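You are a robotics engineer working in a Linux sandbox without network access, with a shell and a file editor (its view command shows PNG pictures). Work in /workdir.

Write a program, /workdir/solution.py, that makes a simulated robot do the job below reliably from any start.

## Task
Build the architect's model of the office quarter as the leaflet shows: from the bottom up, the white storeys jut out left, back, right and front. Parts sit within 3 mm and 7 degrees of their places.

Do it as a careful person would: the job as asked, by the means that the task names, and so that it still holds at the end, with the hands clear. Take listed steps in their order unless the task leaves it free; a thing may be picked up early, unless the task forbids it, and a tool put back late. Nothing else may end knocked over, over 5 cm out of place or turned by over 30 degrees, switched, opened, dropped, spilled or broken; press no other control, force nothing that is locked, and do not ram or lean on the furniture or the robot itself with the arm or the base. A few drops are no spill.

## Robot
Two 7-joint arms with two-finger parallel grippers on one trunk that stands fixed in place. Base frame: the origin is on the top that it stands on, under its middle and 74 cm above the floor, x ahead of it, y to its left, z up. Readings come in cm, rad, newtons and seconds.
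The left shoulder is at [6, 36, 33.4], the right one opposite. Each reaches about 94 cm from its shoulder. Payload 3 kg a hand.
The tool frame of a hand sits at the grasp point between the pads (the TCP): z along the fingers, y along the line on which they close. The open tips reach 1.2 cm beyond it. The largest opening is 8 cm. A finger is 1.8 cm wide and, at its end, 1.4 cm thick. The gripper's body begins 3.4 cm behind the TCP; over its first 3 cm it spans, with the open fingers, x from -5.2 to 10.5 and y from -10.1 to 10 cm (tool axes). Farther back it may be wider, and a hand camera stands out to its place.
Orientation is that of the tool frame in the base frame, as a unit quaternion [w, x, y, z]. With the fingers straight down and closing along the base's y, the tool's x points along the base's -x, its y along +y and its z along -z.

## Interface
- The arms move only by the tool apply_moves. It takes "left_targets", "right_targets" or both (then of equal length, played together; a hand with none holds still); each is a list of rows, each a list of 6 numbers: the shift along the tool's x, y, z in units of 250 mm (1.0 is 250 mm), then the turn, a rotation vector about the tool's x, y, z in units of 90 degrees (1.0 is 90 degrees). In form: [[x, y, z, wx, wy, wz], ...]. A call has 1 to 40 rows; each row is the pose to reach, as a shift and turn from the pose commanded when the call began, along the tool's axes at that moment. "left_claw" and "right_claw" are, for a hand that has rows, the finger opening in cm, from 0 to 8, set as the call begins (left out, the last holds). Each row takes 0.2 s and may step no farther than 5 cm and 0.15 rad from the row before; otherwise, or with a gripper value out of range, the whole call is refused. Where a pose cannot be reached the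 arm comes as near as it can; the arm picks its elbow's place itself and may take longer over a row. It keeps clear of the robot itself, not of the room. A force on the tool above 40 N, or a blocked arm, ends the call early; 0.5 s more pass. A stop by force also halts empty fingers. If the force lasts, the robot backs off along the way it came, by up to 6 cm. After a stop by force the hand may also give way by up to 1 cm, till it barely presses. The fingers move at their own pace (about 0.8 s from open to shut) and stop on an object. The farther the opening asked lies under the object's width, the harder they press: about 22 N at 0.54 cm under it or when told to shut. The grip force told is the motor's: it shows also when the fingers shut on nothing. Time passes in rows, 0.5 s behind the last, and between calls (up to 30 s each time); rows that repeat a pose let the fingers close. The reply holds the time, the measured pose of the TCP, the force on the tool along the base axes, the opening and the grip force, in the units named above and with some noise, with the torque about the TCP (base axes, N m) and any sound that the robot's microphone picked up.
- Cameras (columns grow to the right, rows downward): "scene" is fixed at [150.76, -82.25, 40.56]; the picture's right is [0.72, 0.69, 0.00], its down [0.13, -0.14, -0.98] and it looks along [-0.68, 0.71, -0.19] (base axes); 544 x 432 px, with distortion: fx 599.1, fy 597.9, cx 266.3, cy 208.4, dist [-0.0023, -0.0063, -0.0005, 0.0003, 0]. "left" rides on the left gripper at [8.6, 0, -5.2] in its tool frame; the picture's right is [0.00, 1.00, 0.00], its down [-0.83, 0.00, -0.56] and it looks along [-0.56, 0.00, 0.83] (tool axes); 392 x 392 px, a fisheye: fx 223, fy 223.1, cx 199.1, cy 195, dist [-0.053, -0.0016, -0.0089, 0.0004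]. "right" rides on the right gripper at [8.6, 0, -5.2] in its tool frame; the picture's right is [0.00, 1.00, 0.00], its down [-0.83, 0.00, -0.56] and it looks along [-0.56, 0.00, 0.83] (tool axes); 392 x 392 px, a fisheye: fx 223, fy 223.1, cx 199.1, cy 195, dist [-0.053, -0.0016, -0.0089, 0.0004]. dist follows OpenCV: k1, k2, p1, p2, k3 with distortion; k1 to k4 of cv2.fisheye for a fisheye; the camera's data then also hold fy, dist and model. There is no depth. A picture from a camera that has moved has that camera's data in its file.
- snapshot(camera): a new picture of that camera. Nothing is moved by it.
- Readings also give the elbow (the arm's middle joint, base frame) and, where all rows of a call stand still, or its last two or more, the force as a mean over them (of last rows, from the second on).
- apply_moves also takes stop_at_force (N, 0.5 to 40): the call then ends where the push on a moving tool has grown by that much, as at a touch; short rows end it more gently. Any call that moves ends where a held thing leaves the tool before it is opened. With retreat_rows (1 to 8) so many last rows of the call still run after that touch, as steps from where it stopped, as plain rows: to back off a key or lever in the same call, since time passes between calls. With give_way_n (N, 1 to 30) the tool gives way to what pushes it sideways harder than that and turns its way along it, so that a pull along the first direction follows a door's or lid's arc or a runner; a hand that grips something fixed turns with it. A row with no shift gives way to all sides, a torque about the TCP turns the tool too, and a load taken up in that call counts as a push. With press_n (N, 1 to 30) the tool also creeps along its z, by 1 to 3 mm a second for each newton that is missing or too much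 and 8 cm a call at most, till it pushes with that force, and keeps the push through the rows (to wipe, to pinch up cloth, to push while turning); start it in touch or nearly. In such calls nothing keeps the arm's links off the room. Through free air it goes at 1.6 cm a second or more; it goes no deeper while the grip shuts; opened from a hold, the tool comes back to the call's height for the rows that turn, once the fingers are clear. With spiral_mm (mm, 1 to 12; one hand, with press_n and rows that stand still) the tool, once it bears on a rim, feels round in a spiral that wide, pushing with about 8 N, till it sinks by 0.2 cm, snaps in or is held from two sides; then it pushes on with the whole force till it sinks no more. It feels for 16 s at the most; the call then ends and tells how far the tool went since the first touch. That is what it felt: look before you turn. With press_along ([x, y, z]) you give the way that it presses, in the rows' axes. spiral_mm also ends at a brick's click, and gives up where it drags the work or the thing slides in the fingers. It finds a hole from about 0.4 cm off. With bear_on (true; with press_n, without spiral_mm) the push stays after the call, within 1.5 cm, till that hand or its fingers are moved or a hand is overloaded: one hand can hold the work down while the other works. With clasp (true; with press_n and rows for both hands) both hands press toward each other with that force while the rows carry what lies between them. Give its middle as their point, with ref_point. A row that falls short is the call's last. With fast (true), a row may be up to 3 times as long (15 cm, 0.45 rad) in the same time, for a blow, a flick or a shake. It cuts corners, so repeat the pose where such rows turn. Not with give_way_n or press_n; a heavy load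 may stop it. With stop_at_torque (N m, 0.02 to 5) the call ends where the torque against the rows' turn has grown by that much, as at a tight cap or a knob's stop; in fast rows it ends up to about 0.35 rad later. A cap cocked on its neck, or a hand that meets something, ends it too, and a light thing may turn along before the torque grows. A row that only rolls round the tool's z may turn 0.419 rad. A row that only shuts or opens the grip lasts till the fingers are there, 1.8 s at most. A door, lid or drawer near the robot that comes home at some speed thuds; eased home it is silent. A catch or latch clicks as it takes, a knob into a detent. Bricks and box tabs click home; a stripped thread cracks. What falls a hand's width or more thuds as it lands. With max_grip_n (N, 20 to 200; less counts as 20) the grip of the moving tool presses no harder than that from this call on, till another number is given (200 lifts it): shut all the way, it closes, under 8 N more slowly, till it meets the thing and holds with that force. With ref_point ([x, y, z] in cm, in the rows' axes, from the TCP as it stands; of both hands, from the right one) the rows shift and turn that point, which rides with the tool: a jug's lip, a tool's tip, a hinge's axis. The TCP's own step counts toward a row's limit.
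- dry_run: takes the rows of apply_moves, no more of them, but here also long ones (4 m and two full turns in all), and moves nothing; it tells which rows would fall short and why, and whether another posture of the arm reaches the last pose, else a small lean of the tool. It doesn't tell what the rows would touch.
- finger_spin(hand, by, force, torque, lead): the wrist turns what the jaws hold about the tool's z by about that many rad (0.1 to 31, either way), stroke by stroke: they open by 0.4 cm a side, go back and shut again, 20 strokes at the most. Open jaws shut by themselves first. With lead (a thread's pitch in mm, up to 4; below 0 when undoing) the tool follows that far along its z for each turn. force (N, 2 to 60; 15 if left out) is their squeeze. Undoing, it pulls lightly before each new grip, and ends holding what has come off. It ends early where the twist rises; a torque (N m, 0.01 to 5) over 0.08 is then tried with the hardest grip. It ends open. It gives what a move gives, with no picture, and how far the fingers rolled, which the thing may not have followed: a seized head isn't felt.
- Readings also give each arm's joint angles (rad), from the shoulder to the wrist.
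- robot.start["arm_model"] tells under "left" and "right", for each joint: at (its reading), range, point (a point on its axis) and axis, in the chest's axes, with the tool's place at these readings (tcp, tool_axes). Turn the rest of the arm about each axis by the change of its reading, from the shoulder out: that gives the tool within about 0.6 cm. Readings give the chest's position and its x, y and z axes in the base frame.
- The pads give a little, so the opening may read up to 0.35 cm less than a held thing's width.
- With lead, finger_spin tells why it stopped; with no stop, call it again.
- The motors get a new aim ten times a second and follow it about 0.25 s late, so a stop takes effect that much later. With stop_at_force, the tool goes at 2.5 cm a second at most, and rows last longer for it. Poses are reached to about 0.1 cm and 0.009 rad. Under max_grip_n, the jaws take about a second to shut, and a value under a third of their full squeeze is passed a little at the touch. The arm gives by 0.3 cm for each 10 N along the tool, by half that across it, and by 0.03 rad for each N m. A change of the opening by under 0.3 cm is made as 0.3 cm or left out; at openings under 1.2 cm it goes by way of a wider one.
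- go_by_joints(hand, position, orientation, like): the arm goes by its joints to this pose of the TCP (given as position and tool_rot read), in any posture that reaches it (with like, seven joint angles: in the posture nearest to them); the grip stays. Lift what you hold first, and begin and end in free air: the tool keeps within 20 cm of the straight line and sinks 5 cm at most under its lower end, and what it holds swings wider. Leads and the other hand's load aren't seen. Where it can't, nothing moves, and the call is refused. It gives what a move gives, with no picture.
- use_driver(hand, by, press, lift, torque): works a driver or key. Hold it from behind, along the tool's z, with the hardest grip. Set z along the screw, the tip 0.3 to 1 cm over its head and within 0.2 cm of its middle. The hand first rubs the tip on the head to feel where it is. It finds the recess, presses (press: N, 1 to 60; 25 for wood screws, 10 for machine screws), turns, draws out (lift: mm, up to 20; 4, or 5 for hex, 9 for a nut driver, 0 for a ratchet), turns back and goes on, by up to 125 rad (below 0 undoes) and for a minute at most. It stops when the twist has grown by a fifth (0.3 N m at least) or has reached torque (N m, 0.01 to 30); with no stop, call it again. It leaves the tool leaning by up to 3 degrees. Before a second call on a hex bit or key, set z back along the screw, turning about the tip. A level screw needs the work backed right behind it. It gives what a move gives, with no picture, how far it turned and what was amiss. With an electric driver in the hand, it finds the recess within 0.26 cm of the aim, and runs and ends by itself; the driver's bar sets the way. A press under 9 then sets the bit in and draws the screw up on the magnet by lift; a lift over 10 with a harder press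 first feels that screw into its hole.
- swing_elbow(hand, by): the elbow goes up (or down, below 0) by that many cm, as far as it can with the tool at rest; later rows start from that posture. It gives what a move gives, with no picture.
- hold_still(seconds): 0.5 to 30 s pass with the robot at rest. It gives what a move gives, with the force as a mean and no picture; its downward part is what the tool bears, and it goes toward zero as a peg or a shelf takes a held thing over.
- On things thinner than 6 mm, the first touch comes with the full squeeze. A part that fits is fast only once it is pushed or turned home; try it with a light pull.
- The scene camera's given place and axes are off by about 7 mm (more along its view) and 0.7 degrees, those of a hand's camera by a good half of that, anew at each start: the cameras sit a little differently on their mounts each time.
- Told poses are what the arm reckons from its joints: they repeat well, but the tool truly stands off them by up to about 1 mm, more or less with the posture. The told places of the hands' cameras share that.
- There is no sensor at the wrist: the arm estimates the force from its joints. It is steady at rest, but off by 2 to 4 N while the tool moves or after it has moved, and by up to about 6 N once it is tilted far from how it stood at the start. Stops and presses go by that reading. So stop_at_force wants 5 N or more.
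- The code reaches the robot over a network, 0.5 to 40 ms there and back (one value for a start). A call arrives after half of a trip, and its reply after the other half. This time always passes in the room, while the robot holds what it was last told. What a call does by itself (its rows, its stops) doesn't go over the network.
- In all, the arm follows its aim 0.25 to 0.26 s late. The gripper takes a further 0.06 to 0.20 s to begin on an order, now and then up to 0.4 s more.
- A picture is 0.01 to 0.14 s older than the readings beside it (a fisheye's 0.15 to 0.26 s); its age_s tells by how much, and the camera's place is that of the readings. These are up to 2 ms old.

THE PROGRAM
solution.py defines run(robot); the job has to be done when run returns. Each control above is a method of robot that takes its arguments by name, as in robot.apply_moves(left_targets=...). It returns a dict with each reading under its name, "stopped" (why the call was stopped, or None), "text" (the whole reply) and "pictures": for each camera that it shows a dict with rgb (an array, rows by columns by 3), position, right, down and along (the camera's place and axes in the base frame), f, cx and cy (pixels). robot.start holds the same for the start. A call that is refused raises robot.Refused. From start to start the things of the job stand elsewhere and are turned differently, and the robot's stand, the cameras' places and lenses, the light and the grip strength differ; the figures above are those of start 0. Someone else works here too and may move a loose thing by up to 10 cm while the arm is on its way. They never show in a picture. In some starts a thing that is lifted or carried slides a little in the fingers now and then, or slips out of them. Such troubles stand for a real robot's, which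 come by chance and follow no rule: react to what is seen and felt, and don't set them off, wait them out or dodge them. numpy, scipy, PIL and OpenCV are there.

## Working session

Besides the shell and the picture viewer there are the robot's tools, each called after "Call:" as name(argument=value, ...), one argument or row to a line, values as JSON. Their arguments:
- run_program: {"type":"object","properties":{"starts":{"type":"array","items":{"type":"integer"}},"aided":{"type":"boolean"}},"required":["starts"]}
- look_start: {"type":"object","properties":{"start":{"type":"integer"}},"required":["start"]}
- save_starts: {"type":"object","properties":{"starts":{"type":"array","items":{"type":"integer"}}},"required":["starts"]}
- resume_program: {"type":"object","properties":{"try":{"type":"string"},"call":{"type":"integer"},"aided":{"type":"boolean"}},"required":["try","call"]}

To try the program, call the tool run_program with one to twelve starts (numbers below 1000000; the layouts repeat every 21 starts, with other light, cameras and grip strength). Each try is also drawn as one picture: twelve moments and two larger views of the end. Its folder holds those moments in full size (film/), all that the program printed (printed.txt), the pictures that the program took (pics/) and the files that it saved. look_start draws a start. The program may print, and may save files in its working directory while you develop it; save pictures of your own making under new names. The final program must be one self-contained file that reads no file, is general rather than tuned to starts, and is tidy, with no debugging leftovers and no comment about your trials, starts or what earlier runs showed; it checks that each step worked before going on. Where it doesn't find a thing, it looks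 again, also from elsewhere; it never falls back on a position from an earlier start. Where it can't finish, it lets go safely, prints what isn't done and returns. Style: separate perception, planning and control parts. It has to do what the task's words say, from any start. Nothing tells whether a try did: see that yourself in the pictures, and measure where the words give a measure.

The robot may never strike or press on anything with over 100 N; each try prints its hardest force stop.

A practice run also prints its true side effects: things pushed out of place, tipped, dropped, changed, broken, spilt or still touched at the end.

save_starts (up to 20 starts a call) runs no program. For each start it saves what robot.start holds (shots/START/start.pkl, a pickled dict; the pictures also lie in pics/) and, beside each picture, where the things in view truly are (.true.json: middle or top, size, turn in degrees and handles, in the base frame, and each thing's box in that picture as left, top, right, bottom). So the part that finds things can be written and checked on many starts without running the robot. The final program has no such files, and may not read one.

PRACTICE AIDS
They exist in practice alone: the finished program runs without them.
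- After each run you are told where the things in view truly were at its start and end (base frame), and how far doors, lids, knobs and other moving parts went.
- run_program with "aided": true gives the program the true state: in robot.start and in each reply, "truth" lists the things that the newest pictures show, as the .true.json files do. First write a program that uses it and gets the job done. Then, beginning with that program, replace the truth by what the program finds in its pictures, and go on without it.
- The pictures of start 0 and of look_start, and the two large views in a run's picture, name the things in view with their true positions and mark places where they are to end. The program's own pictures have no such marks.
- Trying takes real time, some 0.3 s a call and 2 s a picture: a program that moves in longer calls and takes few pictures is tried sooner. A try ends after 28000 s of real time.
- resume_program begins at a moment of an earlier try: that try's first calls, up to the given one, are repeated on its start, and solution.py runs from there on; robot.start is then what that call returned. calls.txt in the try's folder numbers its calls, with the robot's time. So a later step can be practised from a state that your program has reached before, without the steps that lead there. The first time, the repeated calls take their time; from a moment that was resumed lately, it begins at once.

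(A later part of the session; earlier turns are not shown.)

```bash
cd /workdir && cat src/4_planning.py
```

```text
# ======================================================================================
# Planning
# ======================================================================================

POINTING_DOWN = np.diag([-1.0, 1.0, -1.0])
PAD_MIDDLE = 0.33
STAND_OFF = 7.0
HOVER = 1.2
LEAST_GAP, CRUISE_GAP, CRUISE_FLOOR = 0.1, 1.5, 7.5
ROW_SHIFT, ROW_TURN = 4.5, 0.135
HANDOVER_COST, SET_DOWN_COST = 6.0, 14.0

# The hand behind its fingers, in the tool frame and with a margin: palm, plug box, camera, its stalk and wrist.
HAND_BACK = Body.wrapped([
    Solid([(x * half, y * 10.4, z) for x in (-1, 1) for y in (-1, 1) for half, z in ((2.15, -3.3), (3.3, -10.5))]),
    Solid.box((-5.45, -2.0, -8.3), (-2.0, 2.0, -4.15)),
    Solid.box((6.9, -1.6, -8.5), (10.85, 1.6, -4.6)),
    Solid.box((2.0, -1.3, -10.3), (8.5, 1.3, -6.3)),
    Solid.box((-4.7, -9.8, -16.3), (4.7, 9.8, -10.5)),
    Solid.box((-5.2, -5.2, -27), (5.2, 5.2, -16.3))], 1.6)
LINK_RADIUS = 6.5

# The arms keep out of the room that the cameras do not survey, and off the side where the other one is parked.
UNSEEN = Body([Solid.box((-200, 64, 0), (200, 200, 200)), Solid.box((-200, -200, 0), (200, -64, 200)),
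               Solid.box((-200, -200, 0), (-11, 200, 200))])
CROSS_REACH = 26.0


@lru_cache(maxsize=None)
def hand_body(opening):
    return Body.joined([Body.wrapped(finger_solids(opening), 0.5), HAND_BACK])


class Grasp:
    """A way to hold a part: the tool's pose in the part's frame, and the width between the pads."""

    def __init__(self, shape, hold, width, cost=0.0):
        self.shape, self.hold, self.width, self.cost = shape, hold, width, cost
        self.hand = hand_body(round(width, 1))

    @cached_property
    def fits(self):
        """Whether the hand touches the part with its pads only."""
        body, ajar = self.shape.body, hand_body(round(min(8.0, self.width + 0.6), 1))
        return (body.gap(hand_body(round(self.width + 0.2, 1)), self.hold) > 0.02
                and all(body.gap(ajar, backed(self.hold, distance)) > 0.1 for distance in (0.7, 1.5, 3)))


# An arm at a part that lies at a frame, with the opening for the way there and back.
Stance = namedtuple("Stance", "cost arm frame grasp opening")
# A part's way from where it is taken to where it is left, which is its seat or a free spot. With a
# handover, the meeting holds the stances of the giver and the taker.
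Plan = namedtuple("Plan", "cost thing pick meeting drop seats")
Load = namedtuple("Load", "thing grasp")


class Arm:
    """An arm's kinematics, with its latest readings and what it holds."""

    def __init__(self, side, model, chest):
        self.side, self.camera = side, Camera()
        self.rest, self.limits = np.array(model["at"]), np.array(model["range"])
        self.points, self.axes = transform(chest, model["point"]), np.array(model["axis"]) @ chest[:3, :3].T
        self.rest_tool = chest @ pose(model["tcp"], np.array(model["tool_axes"]).T)
        self.shoulder = self.points[0]
        self.outward = np.sign(self.shoulder[1])
        self.parking = pose(self.shoulder + (44, 8 * self.outward, -3), turn(EZ, -90 * self.outward) @ POINTING_DOWN)
        self.tool = self.commanded = self.rest_tool
        self.joints, self.opening, self.squeeze, self.load = self.rest, 8.0, 0.0, None

    def forward(self, joints):
        """For each row of joint angles the tool's rotation and position, and the joints' points and axes."""
        rotation, shift = np.tile(np.eye(3), (len(joints), 1, 1)), np.zeros((len(joints), 3))
        turns = Rotation.from_rotvec(((joints - self.rest)[..., None] * self.axes).reshape(-1, 3)).as_matrix().reshape(-1, 7, 3, 3)
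        points, axes = np.zeros((2, len(joints), 7, 3))
        for joint in range(7):
            points[:, joint], axes[:, joint] = rotation @ self.points[joint] + shift, rotation @ self.axes[joint]
            rotation = rotation @ turns[:, joint]
            shift = points[:, joint] - rotation @ self.points[joint]
        return rotation @ self.rest_tool[:3, :3], rotation @ self.rest_tool[:3, 3] + shift, points, axes

    def solve(self, tools, joints, rounds, raising=0.0):
        """Moves rows of joint angles towards tool poses, raising the elbow at a rate; also tells which arrived."""
        for _ in range(rounds):
            rotation, position, points, axes = self.forward(joints)
            error = np.c_[(tools[:, :3, 3] - position) / 40, Rotation.from_matrix(tools[:, :3, :3] @ rotation.transpose(0, 2, 1)).as_rotvec()]
            size = np.linalg.norm(error, axis=1)
            if size.max() < 0.004:
                break
            jacobian = np.concatenate([np.cross(axes, position[:, None] - points) / 40, axes], 2)
            pull = -raising * joints * (0, 0, 1, 0, 0, 0, 0) * np.clip(10 * size, 0, 1)[:, None]
            wanted = error * np.minimum(1, 0.3 / (size + 1e-9))[:, None] - np.einsum("njk,nj->nk", jacobian, pull)
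            square = jacobian.transpose(0, 2, 1) @ jacobian + 0.002 * np.eye(6)
            joints = joints + pull + (jacobian @ np.linalg.solve(square, wanted[..., None]))[..., 0]
        return joints, size < 0.01

    def postures(self, tools):
        """Joint angles for tool poses, with the elbow up; also tells which poses they reach."""
        joints = np.tile([0, 0.45, 0, 1.95, 0, 0.8, 0], (len(tools), 1))
        joints[:, 0] = np.radians(heading(tools[:, :3, 3] - self.shoulder)) * self.axes[0, 2]
        rotation, _, _, axes = self.forward(joints)
        joints[:, 6] = np.radians(wrapped_degrees(tool_yaw(tools[:, :3, :3]) - tool_yaw(rotation))) * np.sign(axes[:, 6, 2])
        joints, reached = self.solve(tools, joints, 16, 0.15)
        middle = self.limits[6].mean()
        joints[:, 6] = middle + np.radians(wrapped_degrees(np.degrees(joints[:, 6] - middle)))
        return joints, reached

    def slack(self, joints):
        """The least angle by which the joints stay off their limits and the elbow off its full stretch."""
        return np.minimum(np.minimum(joints - self.limits[:, 0], self.limits[:, 1] - joints).min(1), joints[:, 3] - 0.55)

    def links(self, joints):
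        """The middles of balls that make up the forearm and the wrist."""
        points = self.forward(joints)[2]
        return np.stack([points[:, 3] + share * (points[:, 5] - points[:, 3]) for share in (0, 0.25, 0.5, 0.75, 1)], 1)

    @staticmethod
    def links_clear(links, obstacles):
        return obstacles.distances(links.reshape(-1, 3), LINK_RADIUS).reshape(len(links), -1).min(1) >= LINK_RADIUS

    def strain(self, tools, obstacles):
        """A cost for each tool pose, without end where the arm cannot take it."""
        joints, reached = self.postures(tools)
        slack, links = self.slack(joints), self.links(joints)
        cost = 4 * (1 - slack / 0.7).clip(0) ** 2 + (1 - joints[:, 5] / 0.3).clip(0) + 0.3 * joints[:, 4] ** 2
        cost += (np.linalg.norm(tools[:, :2, 3] - self.shoulder[:2], axis=1) / 80) ** 2 + 0.03 * joints[:, 6] ** 2
        crossing = np.maximum(-self.outward * tools[:, 1, 3], -self.outward * links[:, -1, 1]) > CROSS_REACH
        return np.where(reached & (slack > 0.15) & ~crossing & self.links_clear(links, obstacles), cost, np.inf)

    def can_follow(self, tools, obstacles):
        """Whether the arm gets through the tool poses from its present posture, no nearer to limits than it is now."""
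        joints = [self.joints[None]]
        least = min(0.03, self.slack(joints[0])[0] - 0.02)
        for tool in tools:
            step, reached = self.solve(tool[None], joints[-1], 5)
            if not reached[0] or self.slack(step)[0] < least:
                return False
            joints.append(step)
        gaps = obstacles.distances(self.links(np.vstack(joints)).reshape(-1, 3), LINK_RADIUS).reshape(len(joints), -1)
        return gaps.min() >= gaps[0].min() - 0.5

    @property
    def sag(self):
        """How far the elbow has wandered round from its highest place, as an angle of the upper arm."""
        return abs(self.joints[2] - self.postures(self.tool[None])[0][0, 2])

    @property
    def is_parked(self):
        return np.linalg.norm(twist_between(self.tool, self.parking) * (1, 1, 1, 10, 10, 10)) < 2

    @property
    def load_frame(self):
        return self.tool @ inverse(self.load.grasp.hold)

    def hold_at(self, frame):
        """Notes that the load is at a frame now."""
        thing, grasp = self.load
        self.load = Load(thing, Grasp(thing.shape, inverse(frame) @ self.tool, grasp.width))
        thing.move_to(frame)

    @property
    def holding(self):
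        """The stance in which the arm holds its load now."""
        return Stance(0.0, self, self.load_frame, self.load.grasp, None)

    def moving_body(self, opening=None):
        """The hand with its load, in the tool frame."""
        hand = hand_body(round(self.opening if opening is None else opening, 1))
        return Body.joined([hand, self.load.thing.shape.body.placed(inverse(self.load.grasp.hold))]) if self.load else hand

    def standing_body(self):
        """The hand with its load, and the forearm, where they are now."""
        balls = [Solid.box(link - LINK_RADIUS * 0.8, link + LINK_RADIUS * 0.8) for link in self.links(self.joints[None])[0]]
        return Body.joined([self.moving_body().placed(self.tool), Body(balls)])


def swing_vectors(rotations):
    """The rotation vectors that lean a tool from straight down to its direction."""
    along = rotations[..., 2]
    return unit(np.cross(-EZ, along)) * np.arccos(np.clip(-along[..., 2:], -1, 1))


def tool_yaw(rotations):
    upright = Rotation.from_rotvec(-swing_vectors(rotations)).as_matrix() @ rotations
    return heading(-upright[..., 0])


def eased(rows):
    """Shares of a way that takes so many rows at full speed, with slower rows at both ends."""
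    for count in itertools.count(1):
        steps = np.minimum(0.3 * np.minimum(np.arange(count) + 1, count - np.arange(count)), 1)
        if steps.sum() >= rows:
            return np.cumsum(steps) / steps.sum()


def leg(start, end, long_way=False, stride=ROW_SHIFT):
    """Tool poses from start to end; the tool turns about the vertical the short way round, or the long."""
    swings = swing_vectors(np.array([start[:3, :3], end[:3, :3]]))
    yaw = tool_yaw(start[:3, :3])
    spin = wrapped_degrees(tool_yaw(end[:3, :3]) - yaw)
    spin -= 360 * np.sign(spin) * long_way
    shift = end[:3, 3] - start[:3, 3]
    rows = max(np.linalg.norm(shift) / stride, (np.radians(abs(spin)) + np.linalg.norm(swings[1] - swings[0])) / ROW_TURN)
    return [pose(start[:3, 3] + share * shift, Rotation.from_rotvec(swings[0] + share * (swings[1] - swings[0])).as_matrix()
                 @ turn(EZ, yaw + share * spin) @ POINTING_DOWN) for share in eased(rows) if rows > 0.003]


@lru_cache(maxsize=None)
def grasps(shape):
    result = []
    for grip in shape.grips:
        for closing in [EY] if grip.closing is None else [grip.closing, -grip.closing]:
            for pitch, setback in itertools.product(range(0, 360, 15), grip.setbacks):
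                along = turn(closing, pitch) @ (EZ if closing[2] == 0 else EX)
                hold = pose(grip.point - (PAD_MIDDLE + setback) * along, np.c_[np.cross(closing, along), closing, along])
                result.append(Grasp(shape, hold, grip.width, grip.cost + 0.8 * setback))
    return result


def crowding(gap, comfort=0.8):
    return 3 * max(0.0, 1 - gap / comfort) ** 2


def approach(obstacles, tool, width, least=LEAST_GAP):
    """The cost of bringing the hand to a tool pose along its fingers and closing it there, with the best opening."""
    if obstacles.gap(hand_body(round(width, 1)), tool) < least:
        return np.inf, None
    options = [(np.inf, None)]
    for margin, cost in ((1.8, 0), (1.1, 0.4), (0.6, 1.5)):
        opening = round(min(8.0, width + margin), 1)
        hand = hand_body(opening)
        if cost < min(options)[0] and obstacles.gap(hand, tool) >= least:
            gap = min(obstacles.gap(hand, backed(tool, distance)) for distance in (0.5, 1.5, 3, 5, STAND_OFF))
            if gap >= least:
                options.append((cost + crowding(gap - least + LEAST_GAP), opening))
    return min(options)


@lru_cache(maxsize=None)
def pairings(give, take):
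    """Ways for two hands to hold a part at once, as cost, the taker's turn about the part and both openings."""
    options, giving = [], give.hand.placed(give.hold)
    for symmetry in give.shape.symmetries[::3 if give.shape.is_round else 1]:
        hold = symmetry @ take.hold
        if 55 < degrees_between(hold[:3, 2], give.hold[:3, 2]) < 140:
            cost, opening = approach(giving, hold, take.width, 0.35)
            more, release = approach(take.hand.placed(hold), give.hold, give.width, 0.35) if opening else (0, None)
            if release:
                options.append((cost + more + 0.7 * (1 - hold[:3, 0] @ give.hold[:3, 2]), symmetry, opening, release))
    return sorted(options, key=lambda option: option[0])


def rolled_level(shape, frame):
    """A round part's pose, turned about its own axis so that its y lies level."""
    level = np.cross(EZ, frame[:3, 2])
    if not shape.is_round or np.linalg.norm(level) < 0.02:
        return frame
    return pose(frame[:3, 3], np.c_[np.cross(unit(level), frame[:3, 2]), unit(level), frame[:3, 2]])


class Site:
    """The frames at which a part is taken or may be left, and the arms' stances there.

    The tool leans no more than the steepest angle, and its camera should have the focus in sight.
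    """

    def __init__(self, shape, frames, obstacles, steepest, costs=0.0, focus=None):
        self.shape, self.frames, self.obstacles, self.steepest, self.costs = shape, frames, obstacles, steepest, costs
        self.focus, self.stances, self.approaches = focus, {}, {}

    def lean_costs(self, grasp):
        lean = degrees_between(self.frames[:, :3, :3] @ grasp.hold[:3, 2], -EZ)
        return np.where(lean <= self.steepest, (lean / 30) ** 2 + lean / 40 + self.costs, np.inf)

    def approach(self, grasp, variant):
        key = grasp, variant
        if key not in self.approaches:
            tool = self.frames[variant] @ grasp.hold
            cost, opening = approach(self.obstacles, tool, grasp.width)
            if opening and any(self.obstacles.gap(grasp.hand, raised(tool, height)) < LEAST_GAP for height in (1, 2.5, 4, 6)):
                cost = np.inf
            if cost < np.inf and self.focus is not None:
                eye = transform(raised(tool, 2.0), CAMERA_MOUNT[:3, 3])
                cost += 3.0 * any(solid.hides(eye, self.focus[None])[0] for solid in self.obstacles.solids)
            self.approaches[key] = cost, opening
        return self.approaches[key]

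    def stance(self, arm, grasp):
        """The arm's cheapest stance with a grasp; its cost is without end if there is none."""
        key = arm, grasp
        if key not in self.stances:
            best, costs = Stance(np.inf, arm, None, grasp, None), self.lean_costs(grasp)
            variants = np.flatnonzero(np.isfinite(costs))
            if len(variants):
                tools = self.frames[variants] @ grasp.hold
                strains = arm.strain(np.r_[tools, [backed(tool, STAND_OFF) for tool in tools]], self.obstacles)
                costs[variants] += strains.reshape(2, -1).max(0)
            for variant in np.argsort(costs):
                if costs[variant] >= best.cost:
                    break
                cost, opening = self.approach(grasp, variant)
                if costs[variant] + cost < best.cost:
                    best = Stance(costs[variant] + cost, arm, self.frames[variant], grasp, opening)
            self.stances[key] = best
        return self.stances[key]


class Way:
    """Finds paths for a moving body among obstacles."""

    def __init__(self, body, obstacles):
        self.body, self.obstacles = body, obstacles

    def straight(self, start, end, least, long_way=False):
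        """Tool poses that keep the least gap, in shorter rows where it is narrow; else None."""
        tools, narrowest = leg(start, end, long_way), CRUISE_GAP
        for tool in tools:
            narrowest = min(narrowest, self.obstacles.gap(self.body, tool))
            if narrowest < least:
                return None
        return tools if narrowest >= CRUISE_GAP else leg(start, end, long_way, ROW_SHIFT / 3)

    def near(self, start, end, resting):
        """A straight path that comes no closer to things than the body is at a resting pose."""
        return self.straight(start, end, min(self.obstacles.gap(self.body, resting) - 0.15, LEAST_GAP))

    def over(self, start, goal):
        """Paths that go up, across and down, the lowest first."""
        twist, least = twist_between(start, goal), CRUISE_GAP
        nearby = np.linalg.norm(twist[:2]) < 3 and np.linalg.norm(twist[3:]) < 0.2
        if nearby:
            least = np.clip(0.8 * min(self.obstacles.gap(self.body, end) for end in (start, goal)), LEAST_GAP, CRUISE_GAP)
        for height in np.arange(min(start[2, 3], goal[2, 3]), 46, 2.5):
            first, last = (raised(end, max(0, height - end[2, 3])) for end in (start, goal))
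            for long_way in (False, True):
                lowest = min((self.body.skin @ tool[2, :3]).min() + tool[2, 3] for tool in [first] + leg(first, last, long_way))
                across = self.straight(first, last, least, long_way) if lowest >= CRUISE_FLOOR or nearby > long_way else None
                if across is not None:
                    up, down = self.near(start, first, start), self.near(last, goal, goal)
                    if up is None or down is None:
                        return
                    yield up + across + down


class Planner:
    """Chooses grasps, handovers, viewpoints and routes that keep clear of what is known."""

    def __init__(self, world, arms):
        self.world, self.arms = world, arms
        self.failures = []

    def other(self, arm):
        return next(other for other in self.arms if other is not arm)

    def obstacles(self, without=()):
        return Body.joined([TABLE, UNSEEN] + [thing.body for thing in self.world.things if thing not in without])

    def route(self, arm, goal, opening=None):
        """Tool poses to a goal, or None if there is no way. At either end the hand may first draw back."""
        way = Way(arm.moving_body(opening), Body.joined([self.obstacles(), self.other(arm).standing_body()]))
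        for out, back in ((0, 0), (6, 0), (0, 6), (6, 6), (12, 12)):
            start, end = backed(arm.tool, out), backed(goal, back)
            leaving, arriving = way.near(arm.tool, start, arm.tool), way.near(end, goal, goal)
            if leaving is not None and arriving is not None:
                for tools in itertools.islice(way.over(start, end), 8):
                    if arm.can_follow(leaving + tools + arriving + [goal], way.obstacles):
                        return leaving + tools + arriving
        return None

    def viewpoints(self, arms, eye, target, yaw=None):
        """Arms and tool poses that put a camera at the eye and look at the target, the easiest first."""
        obstacles, options = self.obstacles(), []
        uprights = yaws(30, yaw or 0, (yaw or 0) + 359) @ POINTING_DOWN
        rotations = np.array([rotation_onto(upright @ CAMERA_MOUNT[:3, 2], unit(target - eye)) @ upright for upright in uprights])
        tools = np.array([pose(eye - rotation @ CAMERA_MOUNT[:3, 3], rotation) for rotation in rotations])
        for arm in arms:
            wish = tool_yaw(arm.tool[:3, :3]) if yaw is None else yaw
            costs = arm.strain(tools, obstacles) + (degrees_between(rotations[..., 2], -EZ) / 40) ** 2
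            costs += np.abs(wrapped_degrees(tool_yaw(rotations) - wish)) / (120 if yaw is None else 20)
            costs += np.linalg.norm(arm.tool[:3, 3] - eye) / 40
            body = arm.moving_body(8.0 if arm.load is None else None)
            options += [(cost, arm, tool) for cost, tool in zip(costs, tools) if cost < np.inf
                        and obstacles.gap(body, tool) >= CRUISE_GAP and transform(tool, body.skin)[:, 2].min() >= CRUISE_FLOOR]
        return [option[1:] for option in sorted(options, key=lambda option: option[0])]

    def note_failure(self, stance):
        self.failures.append((stance.arm, stance.frame @ stance.grasp.hold))

    def doubted(self, stance):
        """The stance, at a higher cost for each time that one like it has failed."""
        if stance.frame is None:
            return stance
        twists = [twist_between(tool, stance.frame @ stance.grasp.hold) for arm, tool in self.failures if arm is stance.arm]
        alike = sum(np.linalg.norm(twist[:3]) < 1.5 and np.linalg.norm(twist[3:]) < 0.3 for twist in twists)
        return stance._replace(cost=stance.cost + 2.0 * alike)

    def source(self, thing, ignored=()):
        frames = rolled_level(thing.shape, thing.frame) @ thing.shape.symmetries
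        return Site(thing.shape, frames, self.obstacles([thing, *ignored]), 62, focus=thing.centre + 0.3 * EZ)

    def seat(self, index, ignored):
        step, aim = STEPS[index], self.world.aim(index)
        return Site(step.shape, aim @ step.shape.symmetries, self.obstacles(ignored), 95, focus=aim[:3, 3] + (step.depth + 0.3) * EZ)

    def free_spots(self, thing):
        """A site with the roomiest spots of the board near a part, and the ways it can rest there."""
        shape, board = thing.shape, self.world.board
        spots = transform(board.frame, grid((0, 0, RACK_TOP), BOARD.corners.max(0)[:2] - shape.radius - 1, 1.5))
        others = [solid for solid in self.world.solids(thing) if solid is not board.body.solids[0]]
        room = Body(others).distances(spots, shape.radius + 4) - shape.radius
        costs = 2 * (1 - room / 4) ** 2 + np.linalg.norm(spots - thing.centre, axis=1) / 30 + np.where(room < 0.3, 50, 0)
        rests = [(np.eye(3), 8 * shape.is_peg), (turn(EX, 90), 3), (turn(EX, -90), 3), (turn(EX, 180), 9)]
        frames, frame_costs = [], []
        for _ in range(3):
            spot, cost = spots[costs.argmin()], costs.min()
            costs[np.linalg.norm(spots - spot, axis=1) < 8] = np.inf
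            for (rest, rest_cost), yaw in itertools.product(rests[:2] if shape.is_peg else rests, yaws(30)):
                frame = pose(spot - yaw @ rest @ shape.centre, yaw @ rest)
                frame = raised(frame, BOARD_TOP - transform(frame, shape.skin)[:, 2].min())
                if not shape.is_round or shape.is_peg or abs(rest[2, 2]) > 0.5:
                    for symmetry in shape.symmetries[::6 if shape.is_round else 4]:
                        frames.append(frame @ symmetry)
                        frame_costs.append(cost + rest_cost)
        return Site(shape, np.array(frames), self.obstacles([thing]), 62, np.array(frame_costs))

    def stances(self, site, budget, target=None):
        """The stances at a site within a budget, the cheapest first; with a target, only those that may suit that too."""
        result = []
        for grasp in grasps(site.shape):
            least = grasp.cost + site.lean_costs(grasp).min()
            if least <= budget and (target is None or least + target.lean_costs(grasp).min() <= budget):
                if grasp.fits:
                    result += [self.doubted(site.stance(arm, grasp)) for arm in self.arms]
        result = [stance._replace(cost=stance.cost + stance.grasp.cost) for stance in result]
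        return sorted((stance for stance in result if stance.cost < np.inf), key=lambda stance: stance.cost)

    def meeting(self, thing, give, take):
        """The cost and the two stances for passing a part between the arms, or None."""
        obstacles = self.obstacles([thing])
        for cost, symmetry, opening, release in pairings(give.grasp, take.grasp)[:2]:
            frames, costs = self.meeting_frames(give, symmetry @ take.grasp.hold)
            sides = [(give.arm, give.grasp.hold), (take.arm, symmetry @ take.grasp.hold)]
            for arm, hold in sides:
                costs += arm.strain(np.r_[frames @ hold, frames @ backed(hold, STAND_OFF)], obstacles).reshape(2, -1).max(0) / 2
            for index in np.argsort(costs)[:np.isfinite(costs).sum()]:
                tools = [frames[index] @ hold for _, hold in sides]
                if all(obstacles.gap(hand_body(4.0), tool) >= CRUISE_GAP + 0.4
                       and transform(tool, HAND_BACK.skin)[:, 2].min() > CRUISE_FLOOR for tool in tools):
                    return cost + costs[index], (give._replace(frame=frames[index], opening=release),
                                                 take._replace(frame=frames[index] @ symmetry, opening=opening))
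        return None

    def meeting_frames(self, give, other_hold):
        """Poses of a part in the air, with their costs, at which the two hands that hold it form a V."""
        ours, theirs = give.grasp.hold[:3, 2], other_hold[:3, 2]
        up, aside = -unit(ours + theirs), unit(theirs - ours) * give.arm.outward
        upright = np.array([np.cross(aside, up), aside, up])
        frames, costs = [], []
        for spot, height, yaw, lean in itertools.product(grid(self.world.board.centre * (1, 0, 0), (0, 12), 12),
                                                         (15, 21, 32), (-25, 0, 25), (0, 20)):
            rotation = turn(EZ, yaw) @ turn(EY, lean) @ upright
            frames.append(pose(spot + height * EZ - rotation @ give.grasp.hold[:3, 3], rotation))
            costs.append((height - 15) / 12 + 0.5 * (np.linalg.norm((spot - self.world.plinth.centre)[:2]) < 14))
        return np.array(frames), np.array(costs)

    def direct_plans(self, thing, picks, target, seats):
        drops = [self.doubted(target.stance(pick.arm, pick.grasp)) for pick in picks]
        return [Plan(pick.cost + drop.cost, thing, pick, None, drop, seats) for pick, drop in zip(picks, drops) if drop.cost < np.inf]

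    def handover_plans(self, thing, picks, drops, budget):
        pairs = [(pick.cost + drop.cost + HANDOVER_COST, pick, drop) for pick in picks for drop in drops if pick.arm is not drop.arm]
        plans = []
        for cost, pick, drop in sorted(pairs, key=lambda pair: pair[0])[:150]:
            if cost > budget or len(plans) >= 4:
                break
            meeting = self.meeting(thing, pick, drop)
            if meeting:
                plans.append(Plan(cost + meeting[0], thing, pick, meeting[1], drop, True))
        return plans

    def plan_seating(self, index, things, ignored=(), held=None):
        """The cheapest plan that takes one of the things, or the one held in a stance, to a step's seat."""
        sites = [(thing, None if held else self.source(thing, ignored), self.seat(index, [thing, *ignored])) for thing in things]
        best = None
        for budget in (0.7, 2, 4, 7, 11, 16):
            plans = []
            for thing, source, target in sites:
                plans += self.direct_plans(thing, [held] if held else self.stances(source, budget, target), target, True)
                if budget > HANDOVER_COST:
                    spare = (budget - HANDOVER_COST) / 2 + 1
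                    picks = [held] if held else self.stances(source, spare)
                    plans += self.handover_plans(thing, picks, self.stances(target, spare), budget + 3)
            best = min(plans, key=lambda plan: plan.cost, default=None)
            if best and best.cost <= 1.2 * budget + 1.8:
                break
        return best

    def plan_set_down(self, thing, held=None):
        """The cheapest plan that takes a thing to a free spot."""
        target = self.free_spots(thing)
        source = None if held else self.source(thing)
        for budget in (3, 7, 12):
            plans = self.direct_plans(thing, [held] if held else self.stances(source, budget)[:12], target, False)
            if plans:
                return min(plans, key=lambda plan: plan.cost)
        return None

    def in_the_way(self, thing, frame, heights):
        """The loose parts that a thing would meet on its way straight up from a frame."""
        return [other for other in self.world.loose if other is not thing
                and min(other.body.gap(thing.shape.body, raised(frame, height)) for height in heights)
                < (min(other.body.gap(thing.shape.body, frame), 0) - 0.2 if heights[0] else 0.2)]

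    def plan_step(self, index):
        """The next thing to carry for a step: its part, or first a part that is in the way."""
        kind = [thing for thing in self.world.loose if thing.shape is STEPS[index].shape]
        on_seat = {thing: self.in_the_way(thing, self.world.aim(index), (0, 1.5, 3)) for thing in kind}
        on_top = {thing: self.in_the_way(thing, thing.frame, (0.7, 1.5, 3)) for thing in kind}
        free = [thing for thing in kind if not on_seat[thing] + on_top[thing]]
        plan = self.plan_seating(index, free)
        if plan and plan.cost < SET_DOWN_COST + 6:
            return plan
        blockers = []
        wish = self.plan_seating(index, kind, self.world.loose)
        if wish:
            blockers = on_seat[wish.thing] + on_top[wish.thing] + [
                other for other in self.world.loose for stance in (wish.pick, wish.drop) if other is not wish.thing
                and approach(other.body, stance.frame @ stance.grasp.hold, stance.grasp.width)[0] > 2]
        detours = (self.plan_set_down(thing) for thing in blockers + ([] if plan else free))
        return next((detour for detour in detours if detour), plan)
```

```bash
cd /workdir && cat src/5_control.py; cat src/6_job.py | head -330
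```

```text
# ======================================================================================
# Control
# ======================================================================================

TOUCH_FORCE, PRESS_FORCE = 8.0, 20.0
SQUEEZE = 1.0


class Trouble(Exception):
    """Something did not go as planned. The spot, if there is one, is where to look again."""

    def __init__(self, text, spot=None):
        super().__init__(text)
        self.spot = spot


class Moved(Trouble):
    """A thing is not where it was."""


class Missed(Trouble):
    """A hand did not get hold of a part."""


class NoWay(Trouble):
    """A hand has no clear way to its goal."""


class Driver:
    """Moves the arms and keeps their readings."""

    def __init__(self, robot):
        self.robot = robot
        start = robot.start
        chest = pose(start["chest position"], np.array(start["chest axes"]).T)
        self.arms = [Arm(side, start["arm_model"][side], chest) for side in ("left", "right")]
        self.read(start)
        for arm in self.arms:
            arm.commanded = arm.tool

    def read(self, reply):
        for arm in self.arms:
            rotation = Rotation.from_quat(np.roll(reply[f"{arm.side}_tool_rot"], -1)).as_matrix()
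            arm.tool, arm.joints = pose(reply[f"{arm.side}_position"], rotation), np.array(reply[f"{arm.side}_joint angles"])
            arm.opening, arm.squeeze = reply[f"{arm.side}_opening"], reply[f"{arm.side}_grasp_force"]

    def picture(self, arm):
        return View(self.robot.snapshot(camera=arm.side)["pictures"][arm.side], arm.camera, arm.tool, arm.opening)

    @staticmethod
    def grips(arm, width):
        return arm.squeeze > 5 and max(width - 0.6, 0.08) < arm.opening < width + 0.4

    def check_loads(self):
        for arm in self.arms:
            if arm.load and not self.grips(arm, arm.load.grasp.width):
                name, spot, arm.load = arm.load.thing.shape.name, arm.load_frame[:3, 3], None
                raise Trouble(f"the {name} slipped out of the fingers", spot)

    def command(self, name, **arguments):
        """Makes a call and takes in its readings. Returns why it was stopped, or None."""
        try:
            reply = getattr(self.robot, name)(**arguments)
        except self.robot.Refused as refusal:
            raise Trouble(f"a move was refused: {refusal}") from refusal
        self.read(reply)
        return reply["stopped"]

    def play(self, arm, tools, opening=None, **options):
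        """Runs through tool poses, in as few calls as may be. Returns why it was stopped, or None.

        Rows count from the pose last commanded, which is reckoned from both the rows and the readings.
        """
        if opening is not None:
            options[f"{arm.side}_claw"] = float(np.clip(opening, 0, 8))
        while tools:
            steps = inverse(arm.commanded) @ np.array(tools[:40])
            spins = Rotation.from_matrix(steps[:, :3, :3]).as_rotvec()
            count = np.argmax(np.r_[np.linalg.norm(spins, axis=1) > 2.6, True])
            rows = np.c_[steps[:, :3, 3] / 25, spins / (np.pi / 2)][:count].round(7)
            stopped = self.command("apply_moves", **{f"{arm.side}_targets": rows.tolist()}, **options)
            short = twist_between(arm.tool, tools[count - 1])
            if np.linalg.norm(short[:3]) > 0.8 or np.linalg.norm(short[3:]) > 0.05:
                stopped = stopped or "the arm fell short"
            arm.commanded = arm.tool if stopped else twisted(arm.tool, 0.65 * short, arm.tool[:3, 3])
            self.check_loads()
            if stopped:
                return stopped
            tools = tools[count:]
        return None

    def travel(self, arm, tools, opening=None):
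        """Follows tool poses through free air and comes to rest."""
        stopped = self.play(arm, tools + (tools[-1:] or [arm.tool]) * 2, opening)
        if stopped:
            raise Trouble(f"the {arm.side} arm did not get through: {stopped}", arm.tool[:3, 3])

    @staticmethod
    def line(start, goal, stride):
        twist = twist_between(start, goal)
        count = int(np.ceil(max(np.linalg.norm(twist[:3]) / stride, np.linalg.norm(twist[3:]) / 0.05, 1)))
        return [twisted(start, twist * (row + 1) / count, start[:3, 3]) for row in range(count)]

    def glide(self, arm, goal, stride=1.0):
        """Goes straight and slowly to a tool pose, where nothing is expected in the way."""
        self.travel(arm, self.line(arm.commanded, goal, stride))

    def feel(self, arm, goal, stride, force=TOUCH_FORCE):
        """Goes straight towards a tool pose. Tells whether a touch ended that."""
        return bool(self.play(arm, self.line(arm.commanded, goal, stride) + [goal] * 2, stop_at_force=force))

    def feel_round(self, arm, force):
        """Presses straight down and feels round in a spiral for a hole."""
        self.play(arm, [arm.commanded] * 2, press_n=force, spiral_mm=4, press_along=(-EZ @ arm.tool[:3, :3]).tolist())

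    def raise_elbow(self, arm):
        """Takes up the posture with the elbow on top, at the same tool pose."""
        orientation = np.roll(Rotation.from_matrix(arm.tool[:3, :3]).as_quat(), 1)
        with contextlib.suppress(Trouble):
            self.command("go_by_joints", hand=arm.side, position=arm.tool[:3, 3].tolist(), orientation=orientation.tolist(),
                         like=arm.postures(arm.tool[None])[0][0].tolist())
        arm.commanded = arm.tool
        self.check_loads()

    def set_opening(self, arm, opening):
        self.play(arm, [arm.commanded] * 2, opening)

    def close_on(self, arm, width):
        """Closes the fingers on a thing of a width. Tells whether they hold it."""
        self.set_opening(arm, width - SQUEEZE)
        if not self.grips(arm, width):
            self.command("hold_still", seconds=1.0)
        return self.grips(arm, width)

    def release(self, arm, opening):
        arm.load = None
        self.set_opening(arm, opening)
        if arm.opening < opening - 0.3:
            self.command("hold_still", seconds=1.0)


# ======================================================================================
# The job
# ======================================================================================

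WORK_MIDDLE = (52.0, 10.0)
OVERVIEW_HEIGHT = 42.0
PLACE_TOLERANCE, TURN_TOLERANCE = 0.3, 7.0
TRIES_PER_STEP = 12
SEAT_OFFSETS = [(0, 0)] * 3 + [(radius * np.cos(angle), radius * np.sin(angle))
                               for radius, count in ((0.2, 6), (0.4, 8)) for angle in np.arange(count) * 2 * np.pi / count]


class Scout:
    """Takes the hands about and keeps the picture of the world up to date."""

    def __init__(self, robot):
        self.driver, self.world = Driver(robot), World()
        self.arms = self.driver.arms
        self.planner = Planner(self.world, self.arms)

    def go(self, arm, goal, opening=None, alone=True):
        """Takes a hand to a tool pose; if it works alone, the other arm is parked first."""
        if alone:
            self.park(self.planner.other(arm))
        widest = None if opening is None else max(opening, arm.opening)
        tools = None if arm.sag > 0.8 and not arm.load else self.planner.route(arm, goal, widest)
        if tools is None:
            self.park(arm)
            tools = self.planner.route(arm, goal, widest)
        if tools is None:
            raise NoWay(f"the {arm.side} hand has no clear way")
        self.driver.travel(arm, tools, opening)

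    def park(self, arm):
        if not arm.is_parked:
            tools = self.planner.route(arm, arm.parking)
            if tools is None:
                raise NoWay(f"the {arm.side} hand has no clear way back")
            self.driver.travel(arm, tools)
        if arm.sag > 0.3:
            self.driver.raise_elbow(arm)

    def look(self, target, offset, arms=None, yaw=None):
        """A list with a view of a target from an offset, or from higher up; empty if no arm gets there."""
        arms = arms or [arm for arm in self.arms if arm.load is None]
        for rise in (0, 4, 9, 15):
            for arm, tool in self.planner.viewpoints(arms, target + offset + rise * EZ, target, yaw)[:2]:
                with contextlib.suppress(NoWay):
                    self.go(arm, tool, 8.0)
                    return [self.driver.picture(arm)]
        return []

    def look_around(self, target, distance, height, count=4, start=45):
        return [view for rotation in yaws(360 / count, start, start + 359)
                for view in self.look(target, rotation @ (distance, 0, height))]

    def find_layout(self):
        for arm in self.arms:
            self.driver.travel(arm, leg(arm.tool, raised(arm.tool, max(0, arm.parking[2, 3] + 2 - arm.tool[2, 3]))), 8.0)
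        for shift in ((0, 0), (-8, 0), (0, -14), (0, 14)):
            middle = np.add(WORK_MIDDLE, shift)
            views = [view for arm in self.arms
                     for view in self.look(np.array([middle[0] + 5, middle[1] + 10 * arm.outward, 0]), (-9, 0, OVERVIEW_HEIGHT), [arm], 0)]
            if views and self.world.find_layout(views, middle):
                return views
        raise Trouble("the plinth, the board and the leaflet were not found")

    def survey_views(self, arm, shift=0.0):
        """Pictures of the arm's side of the board, from close above."""
        spots = transform(self.world.board.frame, [(x + shift, y) + (BOARD_TOP,) for row, x in enumerate((-32, -16, 0, 16, 32))
                                                   for y in (11, -3, -16)[::(-1) ** row]])
        ours = [spot for spot in spots if (spot[1] > self.world.board.centre[1] - 8) == (arm.outward > 0)]
        ours.sort(key=lambda spot: round(arm.outward * (spot[1] - self.world.board.centre[1]) / 16))
        return [view for spot in ours for view in self.look(spot, (-4.5, 0, 22), [arm], 0)]

    def board_space(self, top=5.0):
        return transform(self.world.board.frame, block_of_points((0, 0), (48, 26), top))

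    def survey(self):
        """Finds the layout, learns how the cameras sit and finds the parts."""
        overviews, close, views = self.find_layout(), [], []
        for arm in self.arms[::-1]:
            for yaw in (80, 0, -90, -170):
                yaw *= arm.outward
                close += self.look(self.world.plinth.centre, turn(EZ, yaw) @ (-8, 0, 22), [arm], yaw)
            views += self.survey_views(arm)
        self.world.calibrate(overviews + close)
        self.world.track_layout(overviews + views)
        self.search(views + close, self.board_space())

    def search(self, views, points):
        """Looks for the missing parts at the points; where a find is not beyond doubt, it looks again from near by."""
        world, search = self.world, Search(self.world, views, points)
        for shape, count in world.missing([arm.load.thing for arm in self.arms if arm.load]).items():
            found = search.find(shape, count)
            sure = [result for result in found if beyond_doubt(shape, result)][:count]
            world.loose += [Thing(shape, result.frame, result.score) for result in sure]
            self.look_closer(shape, [result for result in found if not beyond_doubt(shape, result)], count - len(sure))

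    def look_closer(self, shape, found, count):
        """Looks at some doubtful finds from near by and takes in the best of them, up to a count."""
        world, unlikely = self.world, []
        for result in found[:count + 3]:
            centre = transform(result.frame, shape.anchor)
            if count == 0 or world.leaflet.body.distances(centre[None])[0] < 1.0:
                continue
            views, solids = self.look_around(centre, 10, 13, 3), world.solids()
            fits = [settle(shape, result.frame, views, solids), examine(shape, centre, views, solids)]
            best = world.credit(shape, max((other for other in fits if other), key=lambda other: other.score))
            if best.score > LIKELY:
                world.loose.append(Thing(shape, best.frame, best.score))
                count -= 1
            elif best.score > DOUBTFUL:
                unlikely.append(best)
        for result in sorted(unlikely, key=lambda result: -result.score):
            if count and plausibility(shape, result.frame, world.solids()) > 0.5:
                world.loose.append(Thing(shape, result.frame, result.score))
                count -= 1

    def look_again(self, spot):
        """Brings up to date what is known about the surroundings of a spot."""
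        target = np.array([*spot[:2], BOARD_TOP])
        self.review(self.look_around(target, 9, 21), block_of_points(target, 16, 6))

    def look_everywhere(self, attempt):
        views = [view for arm in self.arms for view in self.survey_views(arm, (7, -7, 0)[attempt % 3])]
        self.review(views, self.board_space(5.0 + 5 * (attempt > 0)))

    def review(self, views, points):
        world = self.world
        over_plinth = [view for view in views if np.linalg.norm((view.eye - world.plinth.centre)[:2]) < 20]
        if over_plinth and not world.track_plinth(over_plinth):
            self.refind_plinth()
        world.track_loose(views)
        self.search(views, points)

    def refind_plinth(self):
        if not self.world.find_plinth(self.look_around(self.world.plinth.centre, 10, 34, 3)):
            raise Trouble("the plinth is not where it was")


class Handler(Scout):
    """Picks parts up, passes them from hand to hand and sets them down."""

    @contextlib.contextmanager
    def trying(self, stance):
        """Makes the planner shy of a stance in which something goes wrong."""
        try:
            yield
        except Trouble as trouble:
            if not isinstance(trouble, Moved):
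                self.planner.note_failure(stance)
            raise

    def withdraw(self, arm):
        self.driver.travel(arm, leg(arm.commanded, backed(arm.commanded, STAND_OFF), stride=2.0))

    def take(self, thing, stance, check):
        """Brings a hand from its stand-off to a part and closes it. The check refits the part in pictures on the way."""
        arm, grasp, name, views = stance.arm, stance.grasp, thing.shape.name, []
        for distance in (3.0, 0.0) if thing.shape.is_peg else (0.0,):
            views.append(self.driver.picture(arm))
            check(thing, stance, views)
            goal = thing.frame @ grasp.hold
            self.driver.glide(arm, backed(goal, (goal[:3, 3] - arm.tool[:3, 3]) @ goal[:3, 2]))
            self.driver.feel(arm, backed(goal, distance), 0.5)
            if np.linalg.norm(backed(goal, distance)[:3, 3] - arm.tool[:3, 3]) > 0.3:
                self.withdraw(arm)
                raise Missed(f"the hand met something on its way to the {name}", thing.centre)
        offset = transform(inverse(goal), arm.tool[:3, 3]) * (1, 0, 1)
        if not self.driver.close_on(arm, grasp.width):
            self.driver.release(arm, stance.opening)
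            self.withdraw(arm)
            raise Missed(f"the fingers did not close on the {name}", thing.centre)
        return Load(thing, Grasp(thing.shape, grasp.hold @ pose(offset), grasp.width))

    def check_room(self, obstacles, thing, stance):
        tool = thing.frame @ stance.grasp.hold
        if min(obstacles.gap(hand_body(stance.opening), backed(tool, distance)) for distance in (0, 1, 2, 4)) < -0.05:
            raise Trouble(f"there is no room for the hand at the {thing.shape.name}")

    def check_lying(self, thing, stance, views):
        gone = self.world.track_loose(views, thing)
        if gone:
            raise Moved(f"the {gone[0].shape.name} is not where it was", gone[0].centre)
        self.check_room(self.planner.obstacles([thing]), thing, stance)

    def check_offered(self, thing, stance, views):
        giver = self.planner.other(stance.arm)
        hand = giver.load.grasp.hand.placed(giver.tool)
        result = fit(thing.shape, thing.frame, views, hand.solids, belief(0.15, 2), expected=giver.load_frame)
        if result.score > DOUBTFUL:
            thing.move_to(result.frame)
        self.check_room(hand, thing, stance)

    def pick(self, thing, stance):
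        arm = stance.arm
        thing.move_to(stance.frame)
        self.go(arm, backed(stance.frame @ stance.grasp.hold, STAND_OFF), stance.opening)
        try:
            arm.load = self.take(thing, stance, self.check_lying)
        except Missed:
            self.world.forget(thing)
            raise
        self.world.loose.remove(thing)
        self.driver.travel(arm, leg(arm.commanded, raised(arm.commanded, 3.5), stride=1.2))

    def measure_load(self, arm, view, height_known=False):
        """Refits how the load sits in the fingers."""
        result = measure_held(arm.load.thing.shape, arm.load_frame, view, self.world.solids(), height_known)
        arm.hold_at(result.frame if result.score > DOUBTFUL / 2 else arm.load_frame)

    def hand_over(self, give, take):
        giver, taker, thing = give.arm, take.arm, give.arm.load.thing
        self.go(giver, give.frame @ giver.load.grasp.hold)
        self.measure_load(giver, self.driver.picture(giver))
        giver.hold_at(thing.frame @ inverse(give.frame) @ take.frame)
        self.go(taker, backed(thing.frame @ take.grasp.hold, STAND_OFF), take.opening, alone=False)
        taker.load = self.take(thing, take, self.check_offered)
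        self.driver.release(giver, give.opening)
        self.withdraw(giver)

    def put_down(self, stance):
        """Leaves the load at a free spot."""
        arm, thing = stance.arm, stance.arm.load.thing
        self.go(arm, raised(stance.frame, 3) @ arm.load.grasp.hold)
        self.measure_load(arm, self.driver.picture(arm))
        self.driver.glide(arm, raised(stance.frame, 2.5) @ arm.load.grasp.hold)
        self.driver.feel(arm, raised(stance.frame, -0.3) @ arm.load.grasp.hold, 0.3)
        thing.move_to(arm.load_frame)
        self.driver.release(arm, stance.opening)
        self.world.loose.append(thing)
        self.withdraw(arm)
        if self.world.track_loose([self.driver.picture(arm)], thing):
            raise Moved(f"the {thing.shape.name} did not stay where it was put", thing.centre)

    def empty_hands(self):
        """Sets down whatever a hand holds; where no free spot can be reached, it is lowered where it is."""
        for arm in self.arms:
            if arm.load:
                plan = self.planner.plan_set_down(arm.load.thing, arm.holding)
                if plan:
                    with self.trying(plan.drop):
                        self.put_down(plan.drop)
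                    continue
                self.driver.feel(arm, raised(arm.tool, -arm.load_frame[2, 3]), 0.5)
                spot = arm.load_frame[:3, 3]
                self.driver.release(arm, arm.opening + 1.0)
                self.withdraw(arm)
                raise Trouble("a part had to be left where it was", spot)

    def recover(self, trouble):
        """Empties the hands and looks where things went wrong."""
        spots = [trouble.spot]
        for _ in range(4):
            try:
                self.empty_hands()
                while spots:
                    spot = spots.pop()
                    if spot is not None:
                        self.look_again(spot)
                return
            except Trouble as further:
                print(f"While recovering: {further}.")
                spots.append(further.spot)


class Builder(Handler):
    """Builds the model step by step, checking each."""

    def sight_seat(self, arm, index, height_known):
        """Measures the load, the plinth and the carrier in one picture. False if the plinth has been moved."""
        world, view = self.world, self.driver.picture(arm)
        self.measure_load(arm, view, height_known)
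        hiding = arm.load.thing.body.solids
        if not world.track_plinth([view], hiding):
            self.park(arm)
            self.refind_plinth()
            return False
        if STEPS[index].carrier is not None:
            carrier = world.seated[STEPS[index].carrier]
            result = world.track(carrier, [view], hiding, 0.1)
            if result.score > DOUBTFUL:
                carrier.move_to(result.frame)
        return True

    def lower(self, arm, index, goal, feeling_round):
        """Lowers the load to a touch, and presses it home if it has entered. Returns how high it stays."""
        def height():
            return arm.load_frame[2, 3] - self.world.aim(index)[2, 3]

        depth = STEPS[index].depth
        self.driver.feel(arm, goal, 0.15)
        if abs(height() - depth) < 0.22:
            arm.hold_at(raised(arm.load_frame, depth - height()))
        if feeling_round and height() > depth - 0.4:
            self.driver.feel_round(arm, TOUCH_FORCE)
        if 0.12 < height() < depth - 0.3:
            self.driver.feel(arm, raised(arm.tool, -height() - 0.7), 0.1, PRESS_FORCE)
        return height()

    def stands_home(self, arm, index):
        """Whether a picture shows that the held peg stands in its hole."""
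        view = self.driver.picture(arm)
        self.world.track_plinth([view], arm.load.thing.shape.body.placed(arm.load_frame).solids)
        self.measure_load(arm, view)
        distance, angle = self.world.misfit(index, arm.load_frame)
        return distance < 0.6 and angle < 14

    def seat(self, index, stance):
        """Lowers the load onto its stud or into its hole and lets go. False if it has to be planned anew."""
        arm, step, world = stance.arm, STEPS[index], self.world
        thing, variant, touched = arm.load.thing, inverse(world.aim(index)) @ stance.frame, False

        def tool_at(height, offset=(0, 0)):
            return shifted(world.aim(index), (*offset, height)) @ variant @ arm.load.grasp.hold

        self.go(arm, tool_at(step.depth + HOVER))
        for attempt, offset in enumerate(SEAT_OFFSETS):
            if (attempt < 3 or step.shape.is_peg) and not self.sight_seat(arm, index, touched):
                return False
            opening = approach(self.planner.obstacles(), tool_at(0), stance.grasp.width, -0.05)[1]
            if opening is None:
                return False
            self.driver.glide(arm, tool_at(max(step.depth + 0.3, arm.load_frame[2, 3] - world.aim(index)[2, 3] - 0.4), offset), 0.4)
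            height = self.lower(arm, index, tool_at(-0.3, offset), step.shape is TREE and attempt in (1, 2))
            if height < 0.25 and (not step.shape.is_peg or self.stands_home(arm, index)):
                thing.move_to(raised(arm.load_frame, world.aim(index)[2, 3] - arm.load_frame[2, 3]))
                self.driver.release(arm, opening)
                world.seated[index] = thing
```

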